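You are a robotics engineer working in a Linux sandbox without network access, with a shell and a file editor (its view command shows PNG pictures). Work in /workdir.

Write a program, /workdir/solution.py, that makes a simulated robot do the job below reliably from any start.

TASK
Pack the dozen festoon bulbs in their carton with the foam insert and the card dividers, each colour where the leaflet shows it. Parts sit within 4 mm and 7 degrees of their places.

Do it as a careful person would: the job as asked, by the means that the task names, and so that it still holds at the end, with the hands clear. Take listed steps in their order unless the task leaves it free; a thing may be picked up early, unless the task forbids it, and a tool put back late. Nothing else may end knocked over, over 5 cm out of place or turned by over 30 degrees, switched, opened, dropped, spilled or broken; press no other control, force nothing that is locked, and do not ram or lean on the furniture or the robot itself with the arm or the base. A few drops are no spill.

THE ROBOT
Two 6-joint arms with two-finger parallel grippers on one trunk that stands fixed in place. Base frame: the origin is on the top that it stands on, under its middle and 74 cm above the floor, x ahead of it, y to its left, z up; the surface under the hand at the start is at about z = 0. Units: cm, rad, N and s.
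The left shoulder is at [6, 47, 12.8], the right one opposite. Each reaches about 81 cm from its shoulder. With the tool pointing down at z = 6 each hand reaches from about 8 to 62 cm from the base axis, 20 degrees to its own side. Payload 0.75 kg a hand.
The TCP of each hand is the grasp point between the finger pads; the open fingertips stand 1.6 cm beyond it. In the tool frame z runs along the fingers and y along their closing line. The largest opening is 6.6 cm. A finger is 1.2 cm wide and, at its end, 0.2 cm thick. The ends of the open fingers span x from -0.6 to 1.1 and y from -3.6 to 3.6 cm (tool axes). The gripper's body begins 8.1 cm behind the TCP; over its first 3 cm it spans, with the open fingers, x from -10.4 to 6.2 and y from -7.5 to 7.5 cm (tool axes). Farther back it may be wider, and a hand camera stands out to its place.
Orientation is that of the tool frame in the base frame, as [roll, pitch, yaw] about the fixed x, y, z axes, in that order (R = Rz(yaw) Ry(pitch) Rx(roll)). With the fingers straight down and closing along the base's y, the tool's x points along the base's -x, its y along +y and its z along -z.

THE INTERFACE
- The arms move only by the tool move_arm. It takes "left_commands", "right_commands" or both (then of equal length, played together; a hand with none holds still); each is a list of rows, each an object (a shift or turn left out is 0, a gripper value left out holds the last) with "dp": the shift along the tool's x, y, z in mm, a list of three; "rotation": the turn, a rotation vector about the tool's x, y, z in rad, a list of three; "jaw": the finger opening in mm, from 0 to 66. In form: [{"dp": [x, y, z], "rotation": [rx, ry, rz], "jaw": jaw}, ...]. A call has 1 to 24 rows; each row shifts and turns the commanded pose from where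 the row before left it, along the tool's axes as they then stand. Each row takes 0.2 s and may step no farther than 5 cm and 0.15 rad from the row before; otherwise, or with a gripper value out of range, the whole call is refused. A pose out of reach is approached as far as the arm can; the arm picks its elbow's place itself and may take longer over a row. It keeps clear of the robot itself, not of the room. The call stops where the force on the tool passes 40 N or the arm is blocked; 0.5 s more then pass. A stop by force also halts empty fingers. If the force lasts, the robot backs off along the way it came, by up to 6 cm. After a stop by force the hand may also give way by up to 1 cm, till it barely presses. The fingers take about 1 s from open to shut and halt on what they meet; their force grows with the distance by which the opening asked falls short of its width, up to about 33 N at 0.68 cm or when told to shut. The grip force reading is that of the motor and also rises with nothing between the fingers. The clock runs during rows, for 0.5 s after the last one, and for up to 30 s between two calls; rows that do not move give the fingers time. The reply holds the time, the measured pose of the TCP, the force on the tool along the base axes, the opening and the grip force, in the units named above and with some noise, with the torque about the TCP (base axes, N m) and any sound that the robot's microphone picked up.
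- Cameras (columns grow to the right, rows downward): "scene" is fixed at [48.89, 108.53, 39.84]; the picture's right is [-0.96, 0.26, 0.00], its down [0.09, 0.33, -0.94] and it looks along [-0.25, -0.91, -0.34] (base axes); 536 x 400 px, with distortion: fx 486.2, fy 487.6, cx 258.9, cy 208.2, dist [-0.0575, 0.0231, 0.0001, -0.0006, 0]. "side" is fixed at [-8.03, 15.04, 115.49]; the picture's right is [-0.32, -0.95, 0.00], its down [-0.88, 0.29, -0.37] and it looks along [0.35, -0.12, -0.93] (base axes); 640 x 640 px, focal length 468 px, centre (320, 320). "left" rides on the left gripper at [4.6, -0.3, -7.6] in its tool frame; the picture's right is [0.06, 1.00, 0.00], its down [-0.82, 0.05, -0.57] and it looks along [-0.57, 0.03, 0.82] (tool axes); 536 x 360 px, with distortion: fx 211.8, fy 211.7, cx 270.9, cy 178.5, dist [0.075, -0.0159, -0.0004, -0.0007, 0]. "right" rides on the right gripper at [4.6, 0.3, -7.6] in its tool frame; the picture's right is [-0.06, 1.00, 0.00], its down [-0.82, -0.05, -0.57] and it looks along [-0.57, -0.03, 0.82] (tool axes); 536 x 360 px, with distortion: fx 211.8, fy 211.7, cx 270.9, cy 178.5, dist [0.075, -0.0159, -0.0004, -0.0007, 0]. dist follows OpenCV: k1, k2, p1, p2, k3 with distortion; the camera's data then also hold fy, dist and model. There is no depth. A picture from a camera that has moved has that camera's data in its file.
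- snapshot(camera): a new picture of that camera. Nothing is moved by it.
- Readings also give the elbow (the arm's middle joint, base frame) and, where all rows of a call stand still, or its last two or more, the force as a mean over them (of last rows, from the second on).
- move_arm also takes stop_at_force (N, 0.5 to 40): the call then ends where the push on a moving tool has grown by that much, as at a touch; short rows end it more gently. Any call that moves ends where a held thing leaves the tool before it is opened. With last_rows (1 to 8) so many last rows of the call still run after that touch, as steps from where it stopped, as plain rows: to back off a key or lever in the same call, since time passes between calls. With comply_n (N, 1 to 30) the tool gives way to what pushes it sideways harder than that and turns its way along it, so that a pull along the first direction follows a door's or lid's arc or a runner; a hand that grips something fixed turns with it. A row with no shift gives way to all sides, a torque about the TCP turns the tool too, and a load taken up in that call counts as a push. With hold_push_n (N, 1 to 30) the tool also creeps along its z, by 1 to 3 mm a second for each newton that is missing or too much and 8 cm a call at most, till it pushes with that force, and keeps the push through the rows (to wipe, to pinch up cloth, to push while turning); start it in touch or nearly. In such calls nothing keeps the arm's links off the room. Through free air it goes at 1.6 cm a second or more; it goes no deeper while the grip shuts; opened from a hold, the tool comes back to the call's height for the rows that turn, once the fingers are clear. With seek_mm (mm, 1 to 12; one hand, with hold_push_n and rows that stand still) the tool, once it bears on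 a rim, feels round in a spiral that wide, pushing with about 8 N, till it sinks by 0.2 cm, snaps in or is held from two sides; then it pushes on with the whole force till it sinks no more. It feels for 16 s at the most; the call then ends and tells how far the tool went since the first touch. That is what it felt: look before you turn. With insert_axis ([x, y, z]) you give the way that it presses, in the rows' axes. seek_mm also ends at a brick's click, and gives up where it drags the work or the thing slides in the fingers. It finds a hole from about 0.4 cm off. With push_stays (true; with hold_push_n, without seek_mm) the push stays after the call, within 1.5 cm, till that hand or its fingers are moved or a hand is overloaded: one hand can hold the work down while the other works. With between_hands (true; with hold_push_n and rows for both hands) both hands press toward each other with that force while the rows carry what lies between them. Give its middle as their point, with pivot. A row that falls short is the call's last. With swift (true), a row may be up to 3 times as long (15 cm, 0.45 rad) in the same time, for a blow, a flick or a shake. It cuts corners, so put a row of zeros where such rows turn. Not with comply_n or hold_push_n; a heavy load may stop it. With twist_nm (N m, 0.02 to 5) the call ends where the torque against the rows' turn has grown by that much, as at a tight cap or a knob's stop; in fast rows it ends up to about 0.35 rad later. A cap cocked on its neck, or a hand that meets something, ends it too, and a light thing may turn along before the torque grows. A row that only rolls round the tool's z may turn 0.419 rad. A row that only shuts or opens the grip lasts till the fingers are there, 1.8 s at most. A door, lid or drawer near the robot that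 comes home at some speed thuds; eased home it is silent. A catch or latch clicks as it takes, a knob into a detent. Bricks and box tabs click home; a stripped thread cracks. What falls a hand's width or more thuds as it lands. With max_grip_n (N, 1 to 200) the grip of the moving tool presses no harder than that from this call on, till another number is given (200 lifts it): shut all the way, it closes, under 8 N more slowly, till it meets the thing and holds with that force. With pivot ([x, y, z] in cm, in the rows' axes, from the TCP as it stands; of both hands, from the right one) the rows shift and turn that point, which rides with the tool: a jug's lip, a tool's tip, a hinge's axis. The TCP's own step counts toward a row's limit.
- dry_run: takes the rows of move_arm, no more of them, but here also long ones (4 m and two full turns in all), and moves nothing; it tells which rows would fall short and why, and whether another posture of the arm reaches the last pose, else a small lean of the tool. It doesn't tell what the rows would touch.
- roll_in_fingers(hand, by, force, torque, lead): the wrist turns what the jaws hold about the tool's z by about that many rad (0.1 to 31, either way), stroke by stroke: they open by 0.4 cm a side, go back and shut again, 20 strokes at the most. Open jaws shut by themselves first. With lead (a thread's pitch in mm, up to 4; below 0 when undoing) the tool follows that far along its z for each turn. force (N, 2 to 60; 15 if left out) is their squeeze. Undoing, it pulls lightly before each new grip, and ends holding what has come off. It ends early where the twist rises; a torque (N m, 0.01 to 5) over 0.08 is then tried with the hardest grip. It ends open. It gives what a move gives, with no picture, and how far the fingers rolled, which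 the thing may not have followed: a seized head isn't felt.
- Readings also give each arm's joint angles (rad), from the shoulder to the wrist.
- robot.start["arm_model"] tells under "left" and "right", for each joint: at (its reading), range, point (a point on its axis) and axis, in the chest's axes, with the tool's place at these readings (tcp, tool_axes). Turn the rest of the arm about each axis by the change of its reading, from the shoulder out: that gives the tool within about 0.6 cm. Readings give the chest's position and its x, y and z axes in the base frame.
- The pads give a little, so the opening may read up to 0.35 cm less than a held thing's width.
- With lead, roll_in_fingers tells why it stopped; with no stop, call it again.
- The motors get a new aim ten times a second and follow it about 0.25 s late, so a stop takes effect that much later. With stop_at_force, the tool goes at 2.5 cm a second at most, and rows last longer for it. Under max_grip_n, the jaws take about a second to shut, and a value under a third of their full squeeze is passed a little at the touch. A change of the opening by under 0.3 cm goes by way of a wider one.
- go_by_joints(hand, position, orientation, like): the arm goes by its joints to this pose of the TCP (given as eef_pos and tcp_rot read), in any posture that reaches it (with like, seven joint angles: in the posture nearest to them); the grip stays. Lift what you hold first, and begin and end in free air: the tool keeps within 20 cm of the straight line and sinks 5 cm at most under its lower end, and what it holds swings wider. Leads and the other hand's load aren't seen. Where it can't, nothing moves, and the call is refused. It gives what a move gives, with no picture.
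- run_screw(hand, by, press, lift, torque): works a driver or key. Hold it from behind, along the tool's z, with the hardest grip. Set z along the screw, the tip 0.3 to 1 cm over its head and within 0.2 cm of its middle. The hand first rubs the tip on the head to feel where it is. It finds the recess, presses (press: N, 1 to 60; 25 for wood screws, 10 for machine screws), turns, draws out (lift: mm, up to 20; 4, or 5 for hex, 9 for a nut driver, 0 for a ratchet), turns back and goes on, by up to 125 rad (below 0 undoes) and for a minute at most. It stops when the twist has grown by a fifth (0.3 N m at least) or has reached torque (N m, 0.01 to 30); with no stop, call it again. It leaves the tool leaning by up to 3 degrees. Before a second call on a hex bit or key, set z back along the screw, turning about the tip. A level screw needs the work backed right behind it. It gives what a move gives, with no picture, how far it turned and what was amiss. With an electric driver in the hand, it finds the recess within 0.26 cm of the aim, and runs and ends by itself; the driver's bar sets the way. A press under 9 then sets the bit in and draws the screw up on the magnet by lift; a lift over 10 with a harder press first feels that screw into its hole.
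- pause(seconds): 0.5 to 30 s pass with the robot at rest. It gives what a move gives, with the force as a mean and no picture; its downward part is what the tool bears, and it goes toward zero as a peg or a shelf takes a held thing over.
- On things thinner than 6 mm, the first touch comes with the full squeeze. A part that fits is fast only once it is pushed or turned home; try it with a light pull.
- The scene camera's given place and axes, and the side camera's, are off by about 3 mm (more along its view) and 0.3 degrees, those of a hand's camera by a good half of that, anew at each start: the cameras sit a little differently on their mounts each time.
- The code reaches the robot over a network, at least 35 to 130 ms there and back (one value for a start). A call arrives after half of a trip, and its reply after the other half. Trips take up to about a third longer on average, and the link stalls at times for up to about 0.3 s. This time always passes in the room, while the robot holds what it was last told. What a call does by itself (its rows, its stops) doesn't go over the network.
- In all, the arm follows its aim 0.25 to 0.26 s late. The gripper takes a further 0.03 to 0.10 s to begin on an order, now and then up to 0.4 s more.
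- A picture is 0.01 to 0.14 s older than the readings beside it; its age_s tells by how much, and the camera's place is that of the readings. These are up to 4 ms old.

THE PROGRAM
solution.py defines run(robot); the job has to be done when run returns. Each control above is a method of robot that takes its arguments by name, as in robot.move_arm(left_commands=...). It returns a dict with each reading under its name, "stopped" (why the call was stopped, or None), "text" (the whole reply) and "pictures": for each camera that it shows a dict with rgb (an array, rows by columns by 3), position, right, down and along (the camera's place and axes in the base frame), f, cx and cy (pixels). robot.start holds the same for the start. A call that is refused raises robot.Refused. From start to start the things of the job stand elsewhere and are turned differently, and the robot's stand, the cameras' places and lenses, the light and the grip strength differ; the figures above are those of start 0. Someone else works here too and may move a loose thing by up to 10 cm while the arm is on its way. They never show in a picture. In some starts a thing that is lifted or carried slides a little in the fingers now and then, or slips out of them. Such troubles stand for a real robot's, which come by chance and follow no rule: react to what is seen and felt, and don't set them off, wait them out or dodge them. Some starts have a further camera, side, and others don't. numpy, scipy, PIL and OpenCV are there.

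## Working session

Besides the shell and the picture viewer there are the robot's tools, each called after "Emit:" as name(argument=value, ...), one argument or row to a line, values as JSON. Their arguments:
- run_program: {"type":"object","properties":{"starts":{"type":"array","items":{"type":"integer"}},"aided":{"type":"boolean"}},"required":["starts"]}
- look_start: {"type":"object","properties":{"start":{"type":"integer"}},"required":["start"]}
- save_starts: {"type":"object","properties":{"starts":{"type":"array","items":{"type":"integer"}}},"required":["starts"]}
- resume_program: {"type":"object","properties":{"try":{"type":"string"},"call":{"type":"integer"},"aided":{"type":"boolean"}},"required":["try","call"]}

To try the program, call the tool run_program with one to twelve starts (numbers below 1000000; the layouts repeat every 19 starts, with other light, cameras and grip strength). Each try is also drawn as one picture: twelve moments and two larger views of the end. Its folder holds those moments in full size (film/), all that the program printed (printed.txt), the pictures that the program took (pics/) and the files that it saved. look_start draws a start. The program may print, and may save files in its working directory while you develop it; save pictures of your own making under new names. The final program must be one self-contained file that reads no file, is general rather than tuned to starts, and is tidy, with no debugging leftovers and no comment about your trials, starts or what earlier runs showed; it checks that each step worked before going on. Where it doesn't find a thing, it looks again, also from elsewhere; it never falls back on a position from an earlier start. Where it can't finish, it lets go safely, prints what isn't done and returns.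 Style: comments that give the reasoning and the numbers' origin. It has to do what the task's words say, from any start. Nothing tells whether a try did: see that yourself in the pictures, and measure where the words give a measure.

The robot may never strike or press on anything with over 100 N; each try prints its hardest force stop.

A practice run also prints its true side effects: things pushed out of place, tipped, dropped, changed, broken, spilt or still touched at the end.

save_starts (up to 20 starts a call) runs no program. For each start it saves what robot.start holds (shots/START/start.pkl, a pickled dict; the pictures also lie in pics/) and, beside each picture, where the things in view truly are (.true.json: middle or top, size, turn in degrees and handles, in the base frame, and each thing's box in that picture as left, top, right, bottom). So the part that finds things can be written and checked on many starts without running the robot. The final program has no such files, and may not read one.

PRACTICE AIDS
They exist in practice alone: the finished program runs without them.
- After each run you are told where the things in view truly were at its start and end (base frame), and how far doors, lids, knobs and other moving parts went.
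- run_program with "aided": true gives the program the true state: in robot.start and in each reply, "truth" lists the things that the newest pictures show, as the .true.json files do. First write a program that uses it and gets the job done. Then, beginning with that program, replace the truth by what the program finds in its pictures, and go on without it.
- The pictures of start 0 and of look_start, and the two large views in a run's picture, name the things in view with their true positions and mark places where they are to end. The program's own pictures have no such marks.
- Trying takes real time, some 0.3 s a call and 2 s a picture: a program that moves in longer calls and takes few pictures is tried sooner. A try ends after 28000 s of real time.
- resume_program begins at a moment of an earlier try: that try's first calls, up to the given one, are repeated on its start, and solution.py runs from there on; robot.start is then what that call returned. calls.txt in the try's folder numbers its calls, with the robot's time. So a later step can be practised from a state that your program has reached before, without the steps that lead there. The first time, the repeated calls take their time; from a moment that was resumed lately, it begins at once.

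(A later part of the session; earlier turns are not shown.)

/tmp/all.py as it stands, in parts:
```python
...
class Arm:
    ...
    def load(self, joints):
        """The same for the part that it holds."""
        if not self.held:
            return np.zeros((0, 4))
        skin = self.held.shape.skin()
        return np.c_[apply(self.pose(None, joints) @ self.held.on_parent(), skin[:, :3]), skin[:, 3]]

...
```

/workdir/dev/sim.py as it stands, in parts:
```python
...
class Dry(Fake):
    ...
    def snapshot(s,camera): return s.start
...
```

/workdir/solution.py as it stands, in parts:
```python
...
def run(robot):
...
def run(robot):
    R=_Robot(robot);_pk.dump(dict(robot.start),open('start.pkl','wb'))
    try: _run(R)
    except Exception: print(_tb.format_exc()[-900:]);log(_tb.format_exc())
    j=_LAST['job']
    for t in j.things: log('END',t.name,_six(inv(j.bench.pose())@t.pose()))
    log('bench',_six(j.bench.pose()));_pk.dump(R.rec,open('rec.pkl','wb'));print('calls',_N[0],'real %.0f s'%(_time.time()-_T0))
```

Emit:
run_program(
  starts=[52,53,54,55,62,70,59,49,50,38,65,56],
  aided=true,
)

```text
start 52: the program ran to its end; ended at 1261 s after 808 calls; force stops 0; side effects: none; picture: runs/020_start52/film.png
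truly, at the start (base frame, cm): foam insert middle [43.8, 52.1, 1.3], turned 32.0 degrees; long divider middle [36.0, 19.6, 3.5], turned 0.0 degrees; long divider middle [36.0, 16.0, 3.5], turned 0.0 degrees; short divider middle [36.0, 30.4, 3.0], turned 0.0 degrees; short divider middle [36.0, 26.8, 3.0], turned 0.0 degrees; short divider middle [36.0, 23.2, 3.0], turned 0.0 degrees; red festoon bulb middle [34.5, -19.2, 3.9], turned -94.0 degrees; yellow festoon bulb middle [41.8, -19.0, 3.9], turned -11.0 degrees; green festoon bulb middle [7.1, -30.9, 3.9], turned 106.0 degrees; blue festoon bulb middle [8.1, -21.3, 3.9], turned 15.0 degrees; green festoon bulb middle [47.7, -50.0, 3.9], turned 132.0 degrees; blue festoon bulb middle [52.2, -30.1, 3.9], turned -153.0 degrees; red festoon bulb middle [17.5, -18.5, 3.9], turned -178.0 degrees; yellow festoon bulb middle [16.3, -6.1, 3.9], turned 137.0 degrees; yellow festoon bulb middle [15.4, -46.5, 4.3], turned 13.0 degrees; red festoon bulb middle [29.9, -48.8, 3.9], turned 23.0 degrees
truly, at the end (base frame, cm): foam insert middle [35.8, -2.2, 1.7], turned -90.0 degrees; long divider middle [32.7, -2.0, 4.6], turned -90.0 degrees; long divider middle [38.8, -2.2, 4.6], turned -90.0 degrees; short divider middle [35.8, 4.0, 5.1], turned -1.0 degrees; short divider middle [35.8, -2.1, 5.1], turned -2.0 degrees; short divider middle [35.8, -8.2, 5.1], turned -2.0 degrees; red festoon bulb middle [41.8, 7.1, 4.3], turned -95.0 degrees; yellow festoon bulb middle [35.7, -11.2, 4.3], turned -109.0 degrees; green festoon bulb middle [29.7, -11.4, 4.3], turned 34.0 degrees; blue festoon bulb middle [29.7, -5.2, 4.3], turned 18.0 degrees; green festoon bulb middle [41.9, -5.2, 4.3], turned -178.0 degrees; blue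 festoon bulb middle [35.7, 0.8, 4.3], turned -125.0 degrees; red festoon bulb middle [29.7, 0.8, 4.3], turned -111.0 degrees; yellow festoon bulb middle [41.8, 0.8, 4.3], turned 105.0 degrees; yellow festoon bulb middle [29.7, 7.0, 4.3], turned 135.0 degrees; red festoon bulb middle [35.7, -5.2, 4.3], turned 74.0 degrees
The carton is packed.
calls 808 real 1987 s

start 53: the program ran to its end; ended at 1559 s after 923 calls; force stops 0; side effects: none; picture: runs/020_start53/film.png
truly, at the start (base frame, cm): foam insert middle [31.8, 40.2, 1.3], turned 10.0 degrees; long divider middle [36.0, 14.6, 3.5], turned 0.0 degrees; long divider middle [36.0, 11.0, 3.5], turned 0.0 degrees; short divider middle [36.0, 25.4, 3.0], turned 0.0 degrees; short divider middle [36.0, 21.8, 3.0], turned 0.0 degrees; short divider middle [36.0, 18.2, 3.0], turned 0.0 degrees; red festoon bulb middle [12.8, -38.5, 4.3], turned -87.0 degrees; yellow festoon bulb middle [15.8, -50.6, 4.3], turned 115.0 degrees; green festoon bulb middle [43.8, -52.7, 3.9], turned 19.0 degrees; blue festoon bulb middle [47.7, -44.2, 4.3], turned -129.0 degrees; green festoon bulb middle [25.0, -52.5, 3.9], turned 180.0 degrees; blue festoon bulb middle [51.4, -54.3, 3.9], turned -37.0 degrees; red festoon bulb middle [16.1, -18.7, 3.9], turned 169.0 degrees; yellow festoon bulb middle [65.9, -37.4, 3.9], turned -175.0 degrees; yellow festoon bulb middle [49.9, -21.5, 3.9], turned -118.0 degrees; red festoon bulb middle [16.9, -8.4, 3.9], turned -55.0 degrees
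truly, at the end (base frame, cm): foam insert middle [36.0, -6.9, 1.7], turned -90.0 degrees; long divider middle [33.0, -7.0, 4.6], turned -90.0 degrees; long divider middle [39.1, -7.1, 4.6], turned -90.0 degrees; short divider middle [36.1, -1.0, 5.1], turned 0.0 degrees; short divider middle [36.1, -7.0, 5.1], turned 0.0 degrees; short divider middle [36.1, -13.1, 5.1], turned 0.0 degrees; red festoon bulb middle [30.0, -3.9, 4.3], turned 73.0 degrees; yellow festoon bulb middle [30.0, 2.1, 4.3], turned -34.0 degrees; green festoon bulb middle [36.1, 2.2, 4.3], turned 76.0 degrees; blue festoon bulb middle [36.1, -3.8, 4.3], turned -86.0 degrees; green festoon bulb middle [29.9, -16.0, 4.3], turned 6.0 degrees; blue festoon bulb middle [42.0, -16.1, 4.3], turned -75.0 degrees; red festoon bulb middle [35.9, -10.0, 4.3], turned 146.0 degrees; yellow festoon bulb middle [42.0, -3.9, 4.3], turned -140.0 degrees; yellow festoon bulb middle [35.9, -16.1, 4.3], turned 92.0 degrees; red festoon bulb middle [42.0, 2.2, 4.3], turned -82.0 degrees
Trying again: there is no room to grip the red bulb.
Trying again: there is no room to grip the green bulb.
The carton is packed.
calls 923 real 2434 s

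start 54: the program ran to its end; ended at 1346 s after 810 calls; force stops 0; side effects: none; picture: runs/020_start54/film.png
truly, at the start (base frame, cm): foam insert middle [33.8, 51.0, 1.3], turned 128.0 degrees; long divider middle [36.0, 19.6, 3.5], turned 0.0 degrees; long divider middle [36.0, 16.0, 3.5], turned 0.0 degrees; short divider middle [36.0, 30.4, 3.0], turned 0.0 degrees; short divider middle [36.0, 26.8, 3.0], turned 0.0 degrees; short divider middle [36.0, 23.2, 3.0], turned 0.0 degrees; red festoon bulb middle [32.2, -51.1, 3.9], turned -180.0 degrees; yellow festoon bulb middle [16.8, -11.7, 3.9], turned -97.0 degrees; green festoon bulb middle [60.0, -44.4, 3.9], turned 146.0 degrees; blue festoon bulb middle [22.1, -31.1, 3.9], turned 16.0 degrees; green festoon bulb middle [68.4, -25.3, 3.9], turned 73.0 degrees; blue festoon bulb middle [14.3, -38.9, 4.3], turned 108.0 degrees; red festoon bulb middle [39.1, -51.6, 3.9], turned 62.0 degrees; yellow festoon bulb middle [34.1, -32.0, 4.3], turned 59.0 degrees; yellow festoon bulb middle [29.1, -19.0, 3.9], turned 59.0 degrees; red festoon bulb middle [19.4, -3.6, 3.9], turned -2.0 degrees
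truly, at the end (base frame, cm): foam insert middle [35.8, -2.0, 1.7], turned -90.0 degrees; long divider middle [32.8, -2.0, 4.6], turned -90.0 degrees; long divider middle [38.9, -2.0, 4.6], turned -90.0 degrees; short divider middle [35.9, 4.1, 5.1], turned 0.0 degrees; short divider middle [35.9, -2.0, 5.1], turned 0.0 degrees; short divider middle [35.9, -8.1, 5.1], turned 0.0 degrees; red festoon bulb middle [41.8, 7.1, 4.3], turned -123.0 degrees; yellow festoon bulb middle [29.6, 7.0, 4.3], turned -34.0 degrees; green festoon bulb middle [41.9, -5.2, 4.3], turned -169.0 degrees; blue festoon bulb middle [35.7, 1.0, 4.3], turned -11.0 degrees; green festoon bulb middle [29.7, -11.2, 4.3], turned -168.0 degrees; blue festoon bulb middle [29.7, -5.2, 4.3], turned -101.0 degrees; red festoon bulb middle [35.7, -5.1, 4.3], turned 117.0 degrees; yellow festoon bulb middle [41.8, 0.9, 4.3], turned 79.0 degrees; yellow festoon bulb middle [35.7, -11.1, 4.3], turned -34.0 degrees; red festoon bulb middle [29.6, 1.1, 4.3], turned 57.0 degrees
The carton is packed.
calls 810 real 2069 s

start 55: the program ran to its end; ended at 1897 s after 982 calls; force stops 0; side effects: none; picture: runs/020_start55/film.png
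truly, at the start (base frame, cm): foam insert middle [34.2, 48.7, 1.3], turned -27.0 degrees; long divider middle [36.0, 19.6, 3.5], turned 0.0 degrees; long divider middle [36.0, 16.0, 3.5], turned 0.0 degrees; short divider middle [36.0, 30.4, 3.0], turned 0.0 degrees; short divider middle [36.0, 26.8, 3.0], turned 0.0 degrees; short divider middle [36.0, 23.2, 3.0], turned 0.0 degrees; red festoon bulb middle [17.4, -21.9, 3.9], turned -28.0 degrees; yellow festoon bulb middle [13.9, -38.6, 4.3], turned 15.0 degrees; green festoon bulb middle [34.1, -50.6, 3.9], turned -175.0 degrees; blue festoon bulb middle [52.7, -42.6, 3.9], turned 11.0 degrees; green festoon bulb middle [52.2, -34.6, 3.9], turned -96.0 degrees; blue festoon bulb middle [13.5, -31.4, 3.9], turned 18.0 degrees; red festoon bulb middle [19.1, -47.4, 3.9], turned -29.0 degrees; yellow festoon bulb middle [47.0, -19.4, 3.9], turned -31.0 degrees; yellow festoon bulb middle [18.1, -5.8, 3.9], turned -151.0 degrees; red festoon bulb middle [16.0, -14.2, 3.9], turned -75.0 degrees
truly, at the end (base frame, cm): foam insert middle [35.8, -2.1, 1.7], turned 90.0 degrees; long divider middle [32.7, -2.1, 4.6], turned -90.0 degrees; long divider middle [38.8, -2.1, 4.6], turned -90.0 degrees; short divider middle [35.8, 4.0, 5.1], turned 0.0 degrees; short divider middle [35.8, -2.1, 5.1], turned 0.0 degrees; short divider middle [35.8, -8.2, 5.1], turned 0.0 degrees; red festoon bulb middle [35.8, -5.2, 4.3], turned -79.0 degrees; yellow festoon bulb middle [29.8, 6.9, 4.3], turned 41.0 degrees; green festoon bulb middle [29.7, -11.3, 4.3], turned -34.0 degrees; blue festoon bulb middle [41.8, -11.2, 4.3], turned -38.0 degrees; green festoon bulb middle [41.9, -5.1, 4.3], turned -65.0 degrees; blue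 festoon bulb middle [35.7, 0.9, 4.3], turned 146.0 degrees; red festoon bulb middle [19.6, -49.2, 1.9], turned -9.0 degrees; yellow festoon bulb middle [35.6, -11.3, 4.3], turned -124.0 degrees; yellow festoon bulb middle [41.9, 1.0, 4.3], turned -179.0 degrees; red festoon bulb middle [41.8, 6.9, 4.3], turned -101.0 degrees
Trying again: the blue bulb is not where it was.
Trying again: the red bulb is not where it was.
Trying again: the fingers did not get round the red bulb.
Trying again: the red bulb is out of reach.
Trying again: the red bulb is out of reach.
Trying again: the red bulb is out of reach.
Trying again: the red bulb is out of reach.
Trying again: the red bulb is out of reach.
Trying again: the red bulb is out of reach.
Trying again: the red bulb is out of reach.
Trying again: the red bulb is out of reach.
Trying again: the red bulb is out of reach.
Trying again: the red bulb is out of reach.
Trying again: the red bulb is out of reach.
Trying again: the red bulb is out of reach.
Trying again: the red bulb is out of reach.
Trying again: the blue bulb is out of reach.
Trying again: the blue bulb is out of reach.
Trying again: the blue bulb is out of reach.
Trying again: the blue bulb is out of reach.
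Trying again: the blue bulb is out of reach.
Trying again: the blue bulb is out of reach.
Trying again: the blue bulb is out of reach.
Trying again: the blue bulb is out of reach.
Trying again: the blue bulb is out of reach.
Trying again: the blue bulb is out of reach.
Trying again: the blue bulb is out of reach.
Trying again: the blue bulb is out of reach.
Trying again: the blue bulb is out of reach.
Trying again: the blue bulb is out of reach.
Trying again: the blue bulb is out of reach.
Not packed: a red bulb, a blue bulb.
calls 982 real 2893 s

start 62: the program ran to its end; ended at 1299 s after 808 calls; force stops 0; side effects: none; picture: runs/020_start62/film.png
truly, at the start (base frame, cm): foam insert middle [35.9, 46.9, 1.3], turned -98.0 degrees; long divider middle [36.0, 19.6, 3.5], turned 0.0 degrees; long divider middle [36.0, 16.0, 3.5], turned 0.0 degrees; short divider middle [36.0, 30.4, 3.0], turned 0.0 degrees; short divider middle [36.0, 26.8, 3.0], turned 0.0 degrees; short divider middle [36.0, 23.2, 3.0], turned 0.0 degrees; red festoon bulb middle [55.9, -50.0, 3.9], turned 112.0 degrees; yellow festoon bulb middle [34.1, -32.0, 4.3], turned -81.0 degrees; green festoon bulb middle [17.3, -14.8, 3.9], turned -50.0 degrees; blue festoon bulb middle [38.6, -45.9, 3.9], turned 54.0 degrees; green festoon bulb middle [20.5, -5.2, 3.9], turned -2.0 degrees; blue festoon bulb middle [7.8, -17.8, 3.9], turned 112.0 degrees; red festoon bulb middle [21.6, -46.5, 1.9], turned 125.0 degrees; yellow festoon bulb middle [8.1, -26.8, 3.9], turned 129.0 degrees; yellow festoon bulb middle [34.1, -24.8, 4.3], turned 106.0 degrees; red festoon bulb middle [28.2, -51.0, 3.9], turned 32.0 degrees
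truly, at the end (base frame, cm): foam insert middle [35.8, -2.1, 1.7], turned 90.0 degrees; long divider middle [32.8, -2.0, 4.6], turned -90.0 degrees; long divider middle [38.9, -2.1, 4.6], turned -90.0 degrees; short divider middle [35.8, 4.0, 5.1], turned 0.0 degrees; short divider middle [35.8, -2.1, 5.1], turned 0.0 degrees; short divider middle [35.9, -8.2, 5.1], turned -1.0 degrees; red festoon bulb middle [41.9, 7.1, 4.3], turned 160.0 degrees; yellow festoon bulb middle [41.9, 0.9, 4.3], turned -59.0 degrees; green festoon bulb middle [29.6, -11.3, 4.3], turned 9.0 degrees; blue festoon bulb middle [41.8, -11.2, 4.3], turned 9.0 degrees; green festoon bulb middle [35.9, 7.0, 4.3], turned -30.0 degrees; blue festoon bulb middle [35.9, 1.0, 4.3], turned 85.0 degrees; red festoon bulb middle [29.7, 0.9, 4.3], turned -34.0 degrees; yellow festoon bulb middle [29.7, 7.0, 4.3], turned -89.0 degrees; yellow festoon bulb middle [35.8, -11.1, 4.3], turned 22.0 degrees; red festoon bulb middle [35.7, -5.1, 4.3], turned 86.0 degrees
Trying again: the yellow bulb did not enter its hole.
The carton is packed.
calls 808 real 1999 s

start 70: the program ran to its end; ended at 1338 s after 824 calls; force stops 0; side effects: none; picture: runs/020_start70/film.png
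truly, at the start (base frame, cm): foam insert middle [42.7, 47.8, 1.3], turned 103.0 degrees; long divider middle [36.0, 19.6, 3.5], turned 0.0 degrees; long divider middle [36.0, 16.0, 3.5], turned 0.0 degrees; short divider middle [36.0, 30.4, 3.0], turned 0.0 degrees; short divider middle [36.0, 26.8, 3.0], turned 0.0 degrees; short divider middle [36.0, 23.2, 3.0], turned 0.0 degrees; red festoon bulb middle [61.6, -40.9, 3.9], turned -135.0 degrees; yellow festoon bulb middle [44.9, -45.1, 3.9], turned -27.0 degrees; green festoon bulb middle [13.0, -19.7, 3.9], turned -39.0 degrees; blue festoon bulb middle [36.2, -51.1, 3.9], turned 87.0 degrees; green festoon bulb middle [27.0, -51.9, 3.9], turned 3.0 degrees; blue festoon bulb middle [53.2, -35.6, 3.9], turned 88.0 degrees; red festoon bulb middle [36.2, -20.0, 3.9], turned 142.0 degrees; yellow festoon bulb middle [34.1, -32.0, 4.3], turned 59.0 degrees; yellow festoon bulb middle [59.7, -31.1, 3.9], turned 81.0 degrees; red festoon bulb middle [7.9, -32.2, 1.9], turned 31.0 degrees
truly, at the end (base frame, cm): foam insert middle [35.8, -1.9, 1.7], turned -90.0 degrees; long divider middle [32.8, -1.9, 4.6], turned -90.0 degrees; long divider middle [38.9, -2.0, 4.6], turned -90.0 degrees; short divider middle [35.8, 4.1, 5.1], turned 0.0 degrees; short divider middle [35.8, -2.0, 5.1], turned 0.0 degrees; short divider middle [35.8, -8.1, 5.1], turned 0.0 degrees; red festoon bulb middle [35.8, -4.9, 4.3], turned -101.0 degrees; yellow festoon bulb middle [29.7, 7.3, 4.3], turned 100.0 degrees; green festoon bulb middle [29.7, -11.1, 4.3], turned -11.0 degrees; blue festoon bulb middle [29.7, -5.1, 4.3], turned -125.0 degrees; green festoon bulb middle [35.7, 7.2, 4.3], turned 53.0 degrees; blue festoon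 bulb middle [35.7, 1.1, 4.3], turned 123.0 degrees; red festoon bulb middle [42.0, 7.3, 4.3], turned 146.0 degrees; yellow festoon bulb middle [35.7, -11.0, 4.3], turned -11.0 degrees; yellow festoon bulb middle [41.9, 1.1, 4.3], turned 109.0 degrees; red festoon bulb middle [29.6, 1.1, 4.3], turned -68.0 degrees
Trying again: the red bulb did not enter its hole.
The carton is packed.
calls 824 real 2071 s

start 59: the program ran to its end; ended at 1129 s after 737 calls; force stops 0; side effects: none; picture: runs/020_start59/film.png
truly, at the start (base frame, cm): foam insert middle [32.3, 50.3, 1.3], turned -173.0 degrees; long divider middle [36.0, 24.6, 3.5], turned 0.0 degrees; long divider middle [36.0, 21.0, 3.5], turned 0.0 degrees; short divider middle [36.0, 35.4, 3.0], turned 0.0 degrees; short divider middle [36.0, 31.8, 3.0], turned 0.0 degrees; short divider middle [36.0, 28.2, 3.0], turned 0.0 degrees; red festoon bulb middle [27.3, -34.2, 4.3], turned 90.0 degrees; yellow festoon bulb middle [38.4, -46.3, 3.9], turned 7.0 degrees; green festoon bulb middle [25.1, -42.2, 3.9], turned -53.0 degrees; blue festoon bulb middle [57.0, -23.7, 3.9], turned -148.0 degrees; green festoon bulb middle [40.1, -14.4, 3.9], turned -142.0 degrees; blue festoon bulb middle [61.1, -34.8, 3.9], turned 138.0 degrees; red festoon bulb middle [10.6, -19.0, 3.9], turned -35.0 degrees; yellow festoon bulb middle [56.4, -42.6, 3.9], turned -117.0 degrees; yellow festoon bulb middle [14.7, -33.4, 3.9], turned -162.0 degrees; red festoon bulb middle [46.8, -45.9, 3.9], turned -70.0 degrees
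truly, at the end (base frame, cm): foam insert middle [35.8, 3.1, 1.7], turned 90.0 degrees; long divider middle [32.8, 3.1, 4.6], turned -90.0 degrees; long divider middle [38.8, 3.0, 4.6], turned -90.0 degrees; short divider middle [35.8, 9.1, 5.1], turned 0.0 degrees; short divider middle [35.8, 3.0, 5.1], turned 0.0 degrees; short divider middle [35.8, -3.1, 5.1], turned 0.0 degrees; red festoon bulb middle [35.8, -0.1, 4.3], turned 56.0 degrees; yellow festoon bulb middle [41.8, 6.2, 4.3], turned 56.0 degrees; green festoon bulb middle [35.7, 12.3, 4.3], turned -169.0 degrees; blue festoon bulb middle [35.7, 6.2, 4.3], turned -124.0 degrees; green festoon bulb middle [41.9, 0.0, 4.3], turned -143.0 degrees; blue festoon bulb middle [41.8, -6.2, 4.3], turned 79.0 degrees; red festoon bulb middle [29.6, 6.1, 4.3], turned 78.0 degrees; yellow festoon bulb middle [35.7, -6.0, 4.3], turned -79.0 degrees; yellow festoon bulb middle [29.8, 12.1, 4.3], turned 34.0 degrees; red festoon bulb middle [41.8, 12.2, 4.3], turned -11.0 degrees
The carton is packed.
calls 737 real 1761 s

start 49: the program ran to its end; ended at 1668 s after 1019 calls; force stops 0; side effects: none; picture: runs/020_start49/film.png
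truly, at the start (base frame, cm): foam insert middle [32.3, 51.5, 1.3], turned 18.0 degrees; long divider middle [31.0, 24.6, 3.5], turned 0.0 degrees; long divider middle [31.0, 21.0, 3.5], turned 0.0 degrees; short divider middle [31.0, 35.4, 3.0], turned 0.0 degrees; short divider middle [31.0, 31.8, 3.0], turned 0.0 degrees; short divider middle [31.0, 28.2, 3.0], turned 0.0 degrees; red festoon bulb middle [22.3, -34.2, 4.3], turned 90.0 degrees; yellow festoon bulb middle [29.1, -34.2, 4.3], turned 137.0 degrees; green festoon bulb middle [15.7, -27.8, 3.9], turned 34.0 degrees; blue festoon bulb middle [35.8, -48.3, 3.9], turned 137.0 degrees; green festoon bulb middle [5.4, -23.0, 3.9], turned -176.0 degrees; blue festoon bulb middle [60.2, -35.8, 3.9], turned 178.0 degrees; red festoon bulb middle [27.1, -45.7, 3.9], turned -35.0 degrees; yellow festoon bulb middle [14.3, -14.0, 3.9], turned -8.0 degrees; yellow festoon bulb middle [60.7, -20.0, 3.9], turned -95.0 degrees; red festoon bulb middle [15.1, 5.3, 3.9], turned 13.0 degrees
truly, at the end (base frame, cm): foam insert middle [30.8, 2.8, 1.7], turned -90.0 degrees; long divider middle [27.8, 2.8, 4.6], turned -90.0 degrees; long divider middle [33.9, 2.8, 4.6], turned -90.0 degrees; short divider middle [30.9, 8.9, 5.1], turned 0.0 degrees; short divider middle [30.9, 2.8, 5.1], turned 0.0 degrees; short divider middle [30.9, -3.3, 5.1], turned 0.0 degrees; red festoon bulb middle [24.7, 5.8, 4.3], turned 98.0 degrees; yellow festoon bulb middle [24.7, 11.9, 4.3], turned 34.0 degrees; green festoon bulb middle [30.8, 12.1, 4.3], turned -125.0 degrees; blue festoon bulb middle [36.9, -6.2, 4.3], turned 99.0 degrees; green festoon bulb middle [24.8, -6.4, 4.3], turned 169.0 degrees; blue festoon bulb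 middle [24.7, -0.3, 4.3], turned 47.0 degrees; red festoon bulb middle [30.8, -0.2, 4.3], turned -35.0 degrees; yellow festoon bulb middle [30.8, -6.2, 4.3], turned -160.0 degrees; yellow festoon bulb middle [36.8, 5.9, 4.3], turned -78.0 degrees; red festoon bulb middle [36.8, 12.1, 4.3], turned -23.0 degrees
Trying again: the green bulb did not enter its hole.
Trying again: the green bulb did not enter its hole.
Trying again: the green bulb did not enter its hole.
Trying again: the blue bulb is not where it was.
Trying again: the yellow bulb did not enter its hole.
Trying again: the yellow bulb did not enter its hole.
Trying again: the yellow bulb did not enter its hole.
Trying again: the yellow bulb did not enter its hole.
The carton is packed.
calls 1019 real 2405 s

start 50: the program ran to its end; ended at 1140 s after 720 calls; force stops 0; side effects: none; picture: runs/020_start50/film.png
truly, at the start (base frame, cm): foam insert middle [30.2, 51.7, 1.3], turned 99.0 degrees; long divider middle [36.0, 24.6, 3.5], turned 0.0 degrees; long divider middle [36.0, 21.0, 3.5], turned 0.0 degrees; short divider middle [36.0, 35.4, 3.0], turned 0.0 degrees; short divider middle [36.0, 31.8, 3.0], turned 0.0 degrees; short divider middle [36.0, 28.2, 3.0], turned 0.0 degrees; red festoon bulb middle [37.0, -42.8, 3.9], turned 12.0 degrees; yellow festoon bulb middle [34.1, -34.2, 4.3], turned 137.0 degrees; green festoon bulb middle [44.8, -45.7, 3.9], turned 114.0 degrees; blue festoon bulb middle [58.9, -41.3, 3.9], turned -91.0 degrees; green festoon bulb middle [19.2, -26.6, 3.9], turned 148.0 degrees; blue festoon bulb middle [66.1, -23.4, 3.9], turned 103.0 degrees; red festoon bulb middle [27.3, -27.0, 4.3], turned 12.0 degrees; yellow festoon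 bulb middle [34.1, -27.0, 4.3], turned 59.0 degrees; yellow festoon bulb middle [27.3, -44.6, 3.9], turned -62.0 degrees; red festoon bulb middle [19.8, -2.4, 3.9], turned 100.0 degrees
truly, at the end (base frame, cm): foam insert middle [36.0, 3.0, 1.7], turned -90.0 degrees; long divider middle [32.9, 2.8, 4.6], turned -90.0 degrees; long divider middle [39.0, 3.0, 4.6], turned -90.0 degrees; short divider middle [36.0, 9.0, 5.1], turned 1.0 degrees; short divider middle [36.0, 2.9, 5.1], turned 1.0 degrees; short divider middle [36.0, -3.2, 5.1], turned 2.0 degrees; red festoon bulb middle [35.9, 0.0, 4.3], turned 51.0 degrees; yellow festoon bulb middle [42.2, 6.1, 4.3], turned 146.0 degrees; green festoon bulb middle [35.9, 12.1, 4.3], turned 158.0 degrees; blue festoon bulb middle [36.0, 6.0, 4.3], turned -53.0 degrees; green festoon bulb middle [29.9, -6.2, 4.3], turned 47.0 degrees; blue festoon bulb middle [42.0, -6.1, 4.3], turned 34.0 degrees; red festoon bulb middle [29.9, 6.0, 4.3], turned 56.0 degrees; yellow festoon bulb middle [35.9, -6.1, 4.3], turned 82.0 degrees; yellow festoon bulb middle [29.7, 12.1, 4.3], turned -34.0 degrees; red festoon bulb middle [42.1, 12.2, 4.3], turned 86.0 degrees
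The carton is packed.
calls 720 real 1788 s

start 38: the program ran to its end; ended at 1242 s after 764 calls; force stops 0; side effects: none; picture: runs/020_start38/film.png
truly, at the start (base frame, cm): foam insert middle [38.5, 52.2, 1.3], turned 163.0 degrees; long divider middle [31.0, 24.6, 3.5], turned 0.0 degrees; long divider middle [31.0, 21.0, 3.5], turned 0.0 degrees; short divider middle [31.0, 35.4, 3.0], turned 0.0 degrees; short divider middle [31.0, 31.8, 3.0], turned 0.0 degrees; short divider middle [31.0, 28.2, 3.0], turned 0.0 degrees; red festoon bulb middle [22.3, -34.2, 4.3], turned 90.0 degrees; yellow festoon bulb middle [20.8, -43.0, 3.9], turned 1.0 degrees; green festoon bulb middle [41.4, -43.0, 3.9], turned 172.0 degrees; blue festoon bulb middle [55.9, -23.6, 3.9], turned 120.0 degrees; green festoon bulb middle [10.7, -7.8, 3.9], turned 179.0 degrees; blue festoon bulb middle [47.3, -32.6, 3.9], turned 39.0 degrees; red festoon bulb middle [33.3, -44.3, 3.9], turned 79.0 degrees; yellow festoon bulb middle [5.2, -30.0, 3.9], turned -33.0 degrees; yellow festoon bulb middle [7.4, -15.5, 3.9], turned -114.0 degrees; red festoon bulb middle [15.8, 9.6, 3.9], turned -91.0 degrees
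truly, at the end (base frame, cm): foam insert middle [31.2, 3.0, 1.7], turned -90.0 degrees; long divider middle [28.1, 3.0, 4.6], turned -90.0 degrees; long divider middle [34.2, 3.0, 4.6], turned -90.0 degrees; short divider middle [31.1, 9.2, 5.1], turned 0.0 degrees; short divider middle [31.1, 3.1, 5.1], turned 0.0 degrees; short divider middle [31.2, -3.1, 5.1], turned -1.0 degrees; red festoon bulb middle [25.0, 6.0, 4.3], turned 34.0 degrees; yellow festoon bulb middle [24.9, 12.0, 4.3], turned -13.0 degrees; green festoon bulb middle [37.4, 0.0, 4.3], turned -148.0 degrees; blue festoon bulb middle [25.2, -0.2, 4.3], turned -127.0 degrees; green festoon bulb middle [31.1, 12.0, 4.3], turned 144.0 degrees; blue festoon bulb middle [37.4, -6.2, 4.3], turned -27.0 degrees; red festoon bulb middle [37.1, 12.1, 4.3], turned 120.0 degrees; yellow festoon bulb middle [31.2, -6.3, 4.3], turned 36.0 degrees; yellow festoon bulb middle [37.2, 6.0, 4.3], turned 160.0 degrees; red festoon bulb middle [31.2, -0.1, 4.3], turned -111.0 degrees
Trying again: the foam insert is not where it was.
The carton is packed.
calls 764 real 1964 s

start 65: the program ran to its end; ended at 1307 s after 811 calls; force stops 0; side effects: none; picture: runs/020_start65/film.png
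truly, at the start (base frame, cm): foam insert middle [35.9, 42.3, 1.3], turned 46.0 degrees; long divider middle [36.0, 14.6, 3.5], turned 0.0 degrees; long divider middle [36.0, 11.0, 3.5], turned 0.0 degrees; short divider middle [36.0, 25.4, 3.0], turned 0.0 degrees; short divider middle [36.0, 21.8, 3.0], turned 0.0 degrees; short divider middle [36.0, 18.2, 3.0], turned 0.0 degrees; red festoon bulb middle [57.2, -31.8, 3.9], turned -86.0 degrees; yellow festoon bulb middle [45.5, -52.0, 3.9], turned -172.0 degrees; green festoon bulb middle [56.1, -40.0, 3.9], turned -146.0 degrees; blue festoon bulb middle [38.8, -51.8, 3.9], turned -89.0 degrees; green festoon bulb middle [21.6, -52.4, 3.9], turned 82.0 degrees; blue festoon bulb middle [33.2, -24.4, 3.9], turned 129.0 degrees; red festoon bulb middle [15.9, -18.0, 3.9], turned 17.0 degrees; yellow festoon bulb middle [34.1, -37.0, 4.3], turned 59.0 degrees; yellow festoon bulb middle [18.2, 5.1, 3.9], turned 61.0 degrees; red festoon bulb middle [25.1, -23.5, 3.9], turned -100.0 degrees
truly, at the end (base frame, cm): foam insert middle [36.2, -6.8, 1.7], turned -90.0 degrees; long divider middle [33.2, -6.8, 4.6], turned -90.0 degrees; long divider middle [39.3, -6.9, 4.6], turned -90.0 degrees; short divider middle [36.2, -0.7, 5.1], turned 0.0 degrees; short divider middle [36.2, -6.9, 5.1], turned 0.0 degrees; short divider middle [36.2, -13.0, 5.1], turned -1.0 degrees; red festoon bulb middle [30.1, -3.9, 4.3], turned 3.0 degrees; yellow festoon bulb middle [30.0, 2.3, 4.3], turned -32.0 degrees; green festoon bulb middle [42.2, -9.9, 4.3], turned -108.0 degrees; blue festoon bulb middle [30.2, -9.8, 4.3], turned 56.0 degrees; green festoon bulb middle [30.0, -16.0, 4.3], turned 118.0 degrees; blue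 festoon bulb middle [42.2, -15.9, 4.3], turned 44.0 degrees; red festoon bulb middle [42.2, 2.2, 4.3], turned -12.0 degrees; yellow festoon bulb middle [36.1, -15.9, 4.3], turned -7.0 degrees; yellow festoon bulb middle [42.4, -3.9, 4.3], turned 31.0 degrees; red festoon bulb middle [36.2, -9.9, 4.3], turned -104.0 degrees
The carton is packed.
calls 811 real 2082 s

start 56: the program ran to its end; ended at 564 s after 404 calls; force stops 1, the hardest at 40 N; side effects: none; picture: runs/020_start56/film.png
truly, at the start (base frame, cm): foam insert middle [32.8, 49.3, 1.3], turned 44.0 degrees; long divider middle [36.0, 19.6, 3.5], turned 0.0 degrees; long divider middle [36.0, 16.0, 3.5], turned 0.0 degrees; short divider middle [36.0, 30.4, 3.0], turned 0.0 degrees; short divider middle [36.0, 26.8, 3.0], turned 0.0 degrees; short divider middle [36.0, 23.2, 3.0], turned 0.0 degrees; red festoon bulb middle [53.1, -38.2, 3.9], turned 161.0 degrees; yellow festoon bulb middle [16.6, -28.4, 3.9], turned -65.0 degrees; green festoon bulb middle [42.4, -49.2, 3.9], turned -108.0 degrees; blue festoon bulb middle [60.2, -26.9, 3.9], turned -179.0 degrees; green festoon bulb middle [40.9, -32.0, 4.3], turned -82.0 degrees; blue festoon bulb middle [8.2, -30.7, 3.9], turned -63.0 degrees; red festoon bulb middle [27.3, -32.0, 4.3], turned 12.0 degrees; yellow festoon bulb middle [30.4, -19.6, 3.9], turned -25.0 degrees; yellow festoon bulb middle [30.5, -50.4, 3.9], turned -54.0 degrees; red festoon bulb middle [22.6, -2.8, 3.9], turned -98.0 degrees
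truly, at the end (base frame, cm): foam insert middle [36.1, -1.3, 2.4], turned -90.0 degrees; long divider middle [33.1, -1.3, 5.3], turned -90.0 degrees; long divider middle [39.3, -7.5, 7.1], turned -92.0 degrees; short divider middle [36.0, 30.4, 3.0], turned 0.0 degrees; short divider middle [36.0, 26.8, 3.0], turned 0.0 degrees; short divider middle [36.2, 4.8, 6.2], turned 0.0 degrees; red festoon bulb middle [53.1, -38.2, 3.9], turned 161.0 degrees; yellow festoon bulb middle [16.6, -28.4, 3.9], turned -65.0 degrees; green festoon bulb middle [42.4, -49.2, 3.9], turned -108.0 degrees; blue festoon bulb middle [60.2, -26.9, 3.9], turned -179.0 degrees; green festoon bulb middle [40.9, -32.0, 4.3], turned -82.0 degrees; blue festoon bulb middle [8.2, -30.7, 3.9], turned -63.0 degrees; red festoon bulb middle [27.3, -32.0, 4.3], turned 12.0 degrees; yellow festoon bulb middle [30.9, -19.5, 3.4], turned -21.0 degrees; yellow festoon bulb middle [30.5, -50.4, 3.9], turned -54.0 degrees; red festoon bulb middle [22.6, -2.8, 3.9], turned -98.0 degrees
Trying again: the right arm was stopped: stopped in row 10 (right hand): the force on the tool passed its limit at 40 N (the readings are from after the stop); the commanded pose is now the measured one.
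Trying again: the short divider caught on the carton's rim.
Trying again: the short divider caught on the carton's rim.
Trying again: the short divider caught on the carton's rim.
Trying again: the right arm came too close to the robot.
Trying again: the short divider did not enter its slot.
Trying again: the short divider did not enter its slot.
Trying again: the short divider is not home.
Trying again: the fingers did not get round the short divider.
Trying again: the fingers did not get round the short divider.
Trying again: the fingers did not get round the short divider.
Trying again: the fingers did not get round the short divider.
Trying again: the fingers did not get round the short divider.
Trying again: the fingers did not get round the short divider.
Not packed: a short divider, a short divider, a short divider, a red bulb, a yellow bulb, a green bulb, a blue bulb, a green bulb, a blue bulb, a red bulb, a yellow bulb, a yellow bulb, a red bulb, a blue bulb, a green bulb.
calls 404 real 968 s
```

```bash
cd /workdir && cp solution.py dev/sol_020.py
n=$(awk '/passed its limit/{print $1; exit}' runs/020_start56/log.txt); awk -v n=$n '$1>=n-32 && $1<=n+12' runs/020_start56/log.txt | cut -c1-165
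```

```text
170 mv left 1 dq [-0.53 1.81 -2.02 4.87 1.55 -8.76] dp [0.07 0.02 -0.02] F [0.7 -1.5 2.9] w 0.2
171 mv left 1 dq [-0.32 -0.9 2.21 5.5 -0.45 -8.55] dp [0.05 0.08 -0. ] F [1.2 -2.1 3.2] w 0.2
172 mv left 1 dq [-0.36 2.29 -4.85 0.38 4.18 0.02] dp [0.02 -0.04 0.03] F [1.4 -1.8 1.9] w 0.2
173 mv left 1 dq [-0.2 -0.19 -0.3 1.46 2.16 -2.92] dp [-0. 0.04 0.02] F [1.9 -1.9 2.7] w 0.2
174 mv left 1 dq [-0.46 1.91 -3.84 2.12 3.32 -3.59] dp [0.03 -0.02 0.02] F [2. -2.5 3.9] w 0.2
175 mv left 1 dq [-0.72 1.37 -2.55 3.09 2.51 -5.72] dp [0.03 -0. 0.01] F [1.4 -0.7 4.1] w 0.2
176 mv left 1 dq [-0.43 2.55 -4.54 3.9 3.14 -6.99] dp [0.07 -0.02 0.02] F [0.7 -2.5 3. ] w 0.2
177 mv left 1 dq [-0.43 3.41 -3.19 4.02 3.52 -8.83] dp [0.05 0.02 -0.07] F [0.9 -1.7 4.4] w 0.2
179 FIT le+ri ca77 lo56 lo88 sh77 sh44 sh27 fo85 | short 0.01 6.00 2.94 / -0.0 0.3 -0.6 d[0.05 -0. -0.03] 0.2
179 FIT le+ri ca77 lo56 lo88 sh78 sh44 sh27 fo83 | short -0.07 6.02 2.95 / 0.2 0.6 -0.6 d[-0.03 0.01 -0.02] 0.6
179 TRACK short divider 0.78 -0.01 0.00 0.01 / -0.1 0.1 0.0 proud 0.08
179 > let_go left 1.6 t=435
180 jaw [(1.6, 0.0)]
180 > rise left t=445
181 mv left 7 dq [-1.66 -2.27 -2.96 5.9 2.2 -5.41] dp [0.05 -0.02 0.23] F [-1.3 0.2 -5.2] w 1.6
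182 mv left 5 dq [-0.93 0.3 -6.91 2.34 5.72 0.79] dp [0.02 -0.03 0.2 ] F [-0.5 1. -4.5] w 1.6
183 jaw [(6.61, 0.0)]
183 > check_seat short divider 0.45 t=449
185 FIT le+ri ca80 tr0 lo77 lo85 sh84 sh72 sh44 fo90 | left 0.15 5.98 15.73 / -179.9 16.9 179.3 d[-0.03 0. 0. ] 0.1
185 SEAT short divider -0.01 -0.00 -0.00 / 0.5 0.0 -0.3
185 > recover t=454
185 > rise left t=454
185 > rise right t=454
185 > pack_card 2 t=454
185 > take_card 2 t=454
185 > choose left short divider 1.6 t=454
185 > choose right short divider 1.6 t=454
185 > watch right 1.3 t=454
185 > travel left t=454
187 mv left 26 dq [-4.22 -0.16 -7.43 8.43 -2.55 -10.6 ] dp [0.08 -0.1 0.22] F [4.5 -3.3 0.6] w 6.61
187 > take right short divider 1.6 2.0 t=459
187 > travel right t=459
189 mv right 27 dq [0.5 -3.87 12.52 -2.15 -6.47 3.15] dp [-0.02 -0.08 -0.16] F [-2. -8. -2.] w 6.61
190 FIT ri ca84 tr67 lo56 lo83 sh100 sh78 sh70 fo86 | right -3.88 5.99 16.30 / 179.1 25.7 178.9 d[0.05 -0.07 0.08] 0.3
191 mv right 8 dq [-1.48 6.98 -8.14 -1.01 10.01 -2.51] dp [0.09 -0.1 -0.16] F [-0.7 -1.1 1.3] w 6.61
191 steer 1 miss [0.1 -0.12 -0.16] max 0.22 F [-0.7 -1.1 1.3]
192 jaw [(1.57, 0.1)]
193 FIT ri ca88 lo56 lo97 sh99 fo83 | right -0.83 6.10 9.39 / 179.2 25.8 179.1 d[-0. 0.01 -0.01] 0.0
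194 mv right 2 dq [0.24 4.3 1.5 -2.98 1.27 2.17] dp [0.01 -0.09 -0.29] F [0.6 2.9 3.3] w 1.57
195 mv right 1 dq [-0.48 4.27 0.94 -0.77 -1.38 -1.09] dp [0.03 -0.04 -0.27] F [1.2 2. 2.8] w 1.57
196 mv right 1 dq [0.69 0.78 -4.06 -0.47 3.31 0.54] dp [-0.01 0.04 0.08] F [-1.5 -3.9 0.9] w 1.57
196 steer 3 miss [0.01 -0.02 0.12] max 0.12 F [-1.5 -3.9 0.9]
197 FIT ri ca59 lo50 lo100 sh100 fo59 | right 0.44 6.03 6.92 / 179.5 25.6 179.3 d[0.01 0.02 -0.02] 0.0
197 steer 0 miss [-0. -0.05 0.15] max 0.15 F [-1.5 -3.9 0.9]
198 jaw [(0.23, 20.2)]
199 FIT ri ca88 lo100 sh97 fo25 | short -0.01 6.00 2.96 / 0.4 0.1 -0.8 d[-0.02 -0.01 0.05] 0.2
199 > rise right t=481
200 mv right 7 dq [-1.59 -7.38 5.31 4.1 -7.6 -6.19] dp [0.03 0.04 0.25] F [-0.8 -0.9 -4.2] w 0.23
201 mv right 4 dq [-0.25 -11.98 9.8 2.7 -7.91 3.5 ] dp [-0.04 0. 0.38] F [-6.3 -14.3 -4.1] w 0.23
201 > travel right t=490
202 !! stopped in row 10 (right hand): the force on the tool passed its limit at 40 N (the readings are from after the stop); the commanded pose is now the measured 
202 TROUBLE in travel the right arm was stopped: stopped in row 10 (right hand): the force on the tool passed its limit at 40 N (the readings are from after the stop
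202 TROUBLE in pack_card the right arm was stopped: stopped in row 10 (right hand): the force on the tool passed its limit at 40 N (the readings are from after the s
202 > recover t=498
202 > rise left t=498
203 > rise right t=505
203 > pack_card 2 t=505
203 > travel right t=505
204 mv right 4 dq [-33.99 67.38 49.02 1.97 37.26 -17.61] dp [0.64 -2.43 -5.4 ] F [-1.9 18.9 33.3] w 0.79
206 FIT ri+le ca10 tr0 lo4 lo3 sh14 sh0 sh0 fo8 | short -0.42 -3.24 16.00 / 6.7 -6.0 15.6 d[0. 0. 0.] 0.0
206 FIT ri+le ca10 tr0 lo6 lo3 sh24 sh0 sh0 fo8 | short -0.42 -3.24 16.00 / 6.7 -6.0 15.6 d[0. 0. 0.] 0.0
206 FIT ri+le ca10 tr0 lo5 lo3 sh15 sh0 sh0 fo8 | short -0.42 -3.24 16.00 / 6.7 -6.0 15.6 d[0. 0. 0.] 0.0
206 FIT ri+le ca10 tr11 lo6 lo3 sh15 sh0 sh0 fo9 | short -0.42 -3.24 16.00 / 6.7 -6.0 15.6 d[0. 0. 0.] 0.0
206 FIT ri+le ca11 tr0 lo5 lo0 sh15 sh0 sh0 fo12 | short -0.42 -3.24 16.00 / 6.7 -6.0 15.6 d[0. 0. 0.] 0.0
206 FIT ri+le ca10 tr0 lo4 lo3 sh14 sh0 sh0 fo8 | short -0.42 -3.24 16.00 / 6.7 -6.0 15.6 d[0. 0. 0.] 0.0
206 FIT ri+le ca10 tr0 lo6 lo3 sh24 sh0 sh0 fo7 | short -0.42 -3.24 16.00 / 6.7 -6.0 15.6 d[0. 0. 0.] 0.0
206 TRACK short divider 0.24 0.00 0.00 0.00 / -0.0 0.0 0.0 proud 14.04
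206 > hold right 6.3 0.2 t=534
207 mv right 8 dq [-20.01 47.01 39.05 1.77 24.31 -10.67] dp [0.15 -1.81 -3.89] F [0.5 1.9 3.4] w 0.23
208 mv right 5 dq [-11.06 45.42 36.81 -5.84 6.19 -0.05] dp [0.03 -1.23 -3.56] F [1.1 1.3 2.2] w 0.23
209 mv right 4 dq [-6.6 45.07 35.55 -0.8 4.24 0.85] dp [-0.19 -1. -3.51] F [0.4 1. 2.2] w 0.23
210 mv right 4 dq [-5.65 44.8 32.21 -0.84 9.73 -3.7 ] dp [-0.22 -1. -3.41] F [0. 1.3 2.3] w 0.23
211 mv right 4 dq [-4.74 41.55 36.98 1.33 -0.18 0.48] dp [-0.29 -0.89 -3.37] F [-1.1 -1.2 1.4] w 0.23
212 mv right 4 dq [-5.47 40.42 37.09 1.79 1.26 -3.37] dp [-0.28 -0.94 -3.33] F [-1.2 -1.8 0.7] w 0.23
212 steer 6 miss [-0.41 -1.18 -3.32] max 4.03 F [-1.2 -1.8 0.7]
212 > sink right t=598
213 mv right 1 dq [0.17 8. 10.65 -0.31 10.61 -1.16] dp [-0.19 -0.39 -0.86] F [0.9 0.8 -2.6] w 0.23
214 mv right 1 dq [-3.37 26.54 11.21 3.55 6.8 -5.45] dp [-0.03 -0.32 -1.82] F [0.3 0.7 -3.9] w 0.23
214 BLOCKED
214 TROUBLE in pack_card the short divider caught on the carton's rim
214 > recover t=601
214 > rise left t=601
```

View /workdir/runs/020_start56/film.png

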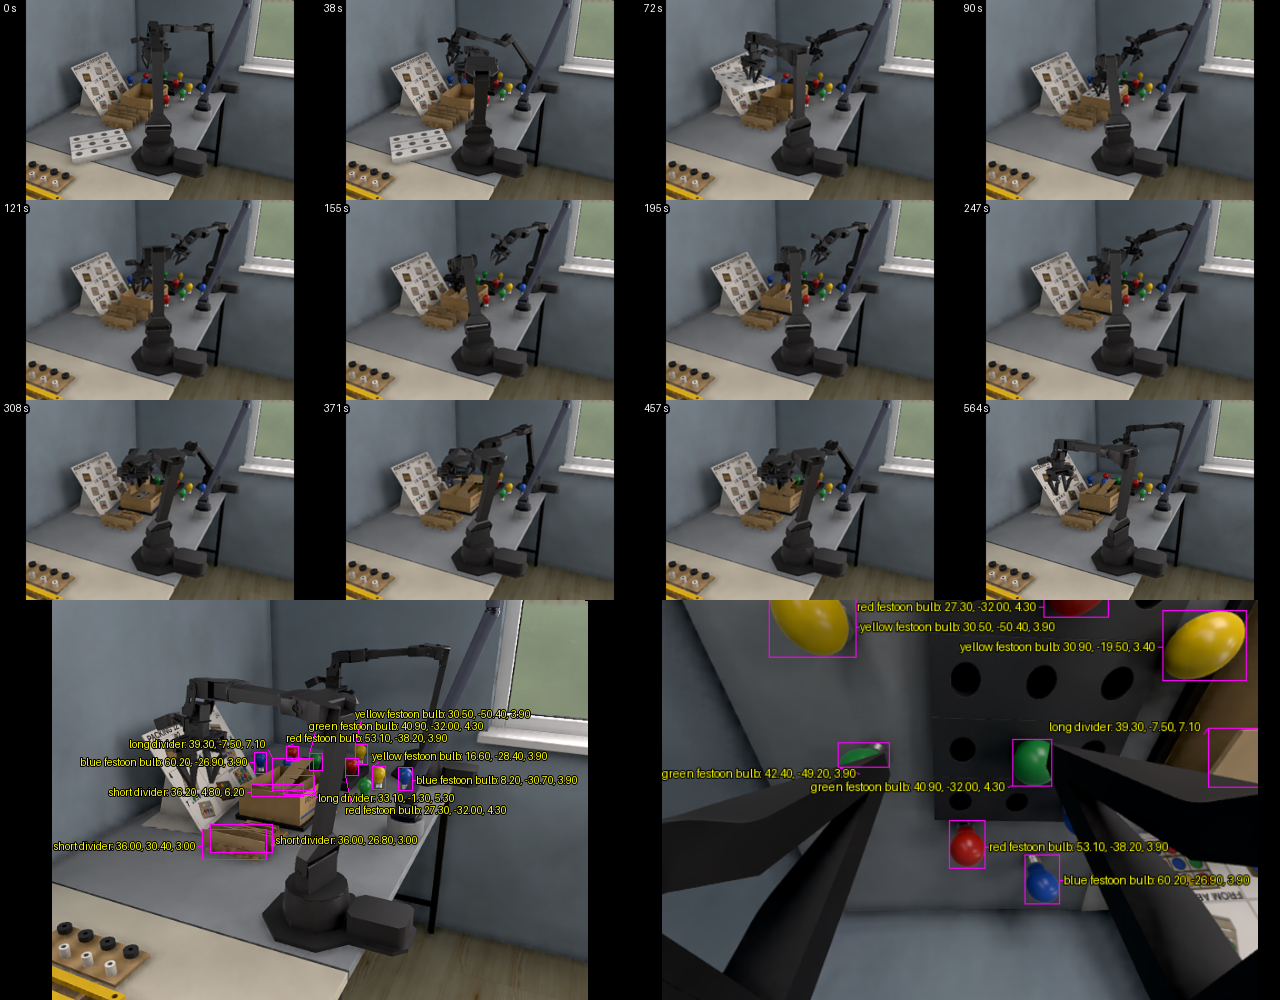

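```bash
cd /workdir && cat > /tmp/t.py <<'E'
import pickle
r=pickle.load(open('/workdir/runs/020_start56/rec.pkl','rb'))
for n in range(197,207):
    k,a,x=r[n-1];print(n,k,[(t['name'][:2],t['centre'],t.get('tilt')) for t in x.get('truth',[]) if 'bulb' not in t['name'] and t['centre'][1]<15])
E
python3 /tmp/t.py; for d in runs/019* runs/020*; do echo -n "$(basename $d):$(grep -c '> take right short' $d/log.txt) "; done; awk '$1>=145 && $1<=152' runs/020_start56/log.txt | grep -v " mv " | cut -c1-120
```

```text
197 snapshot [('fo', [35.9, -2.0, 1.7], 0), ('lo', [32.9, -2.1, 4.6], 1), ('lo', [39.0, -2.1, 4.6], 0), ('sh', [35.9, 4.0, 5.1], 0)]
198 move_arm [('fo', [35.9, -2.0, 1.7], 0), ('lo', [32.9, -2.2, 4.6], 0), ('lo', [39.0, -2.2, 4.6], 0), ('sh', [35.9, 3.9, 5.1], 0)]
199 snapshot [('fo', [35.9, -2.0, 1.7], 0), ('lo', [32.9, -2.2, 4.6], 0), ('lo', [39.0, -2.2, 4.6], 0), ('sh', [35.9, 3.9, 5.1], 0)]
200 move_arm [('fo', [35.9, -2.0, 1.7], 0), ('lo', [32.8, -2.2, 4.6], 0), ('lo', [38.8, -2.2, 8.1], 3), ('sh', [35.9, 3.9, 8.9], 0)]
201 move_arm [('fo', [35.9, -2.0, 1.7], 0), ('lo', [32.8, -2.2, 4.6], 0), ('lo', [38.9, -2.2, 11.9], 2), ('sh', [35.9, 3.9, 12.7], 1)]
202 move_arm [('fo', [35.8, -5.0, 9.5], 39), ('lo', [32.6, -7.0, 11.7], 39), ('lo', [38.4, -9.7, 15.4], 29), ('sh', [35.3, -5.3, 18.3], 27)]
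203 move_arm [('fo', [35.8, -5.1, 9.4], 39), ('lo', [32.6, -6.9, 11.7], 39), ('lo', [38.4, -9.6, 15.5], 29), ('sh', [35.3, -5.3, 18.3], 27)]
204 move_arm [('fo', [35.9, -5.0, 9.3], 39), ('lo', [32.7, -6.9, 11.5], 39), ('lo', [38.5, -9.6, 15.3], 29), ('sh', [35.4, -5.3, 18.1], 28)]
205 snapshot [('fo', [35.9, -5.0, 9.3], 39), ('lo', [32.7, -6.9, 11.5], 39), ('lo', [38.5, -9.6, 15.3], 29), ('sh', [35.4, -5.3, 18.1], 28)]
206 snapshot [('fo', [35.9, -5.0, 9.3], 39), ('lo', [32.7, -6.9, 11.5], 39), ('lo', [38.5, -9.6, 15.3], 29), ('sh', [35.4, -5.3, 18.1], 28)]
019_start28:1 019_start29:1 019_start30:0 019_start31:0 019_start33:1 019_start34:2 019_start35:1 019_start36:0 019_start40:0 019_start43:1 019_start46:2 019_start51:1 020_start38:0 020_start49:0 020_start50:0 020_start52:1 020_start53:2 020_start54:1 020_start55:1 020_start56:7 020_start59:0 020_start62:1 020_start65:2 020_start70:1 146 steer 2 miss [0.06 0.04 0.08] max 0.11 F [-3.9 2.3 -0.1]
147 jaw [(1.64, 0.1)]
148 FIT le sh92 sh100 sh100 | left -0.46 25.18 7.56 / 179.7 17.0 179.8 d[0. 0.01 -0. ] 0.0
149 steer 1 miss [-0.03 0.09 -0.08] max 0.13 F [0.7 -1.4 3.4]
150 FIT le sh92 sh100 sh100 | left 0.39 25.07 5.00 / 179.7 17.2 179.8 d[0. -0.01 -0.03] 0.0
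151 steer 1 miss [0.07 -0.08 0.04] max 0.11 F [-0.8 1.4 -1.4]
152 jaw [(0.22, 20.5)]
```

```bash
cd /workdir
cat > solution.py <<'E'
def run(robot):
    robot.snapshot(camera="left"); robot.snapshot(camera="right")
E
```

```text
(no output)
```

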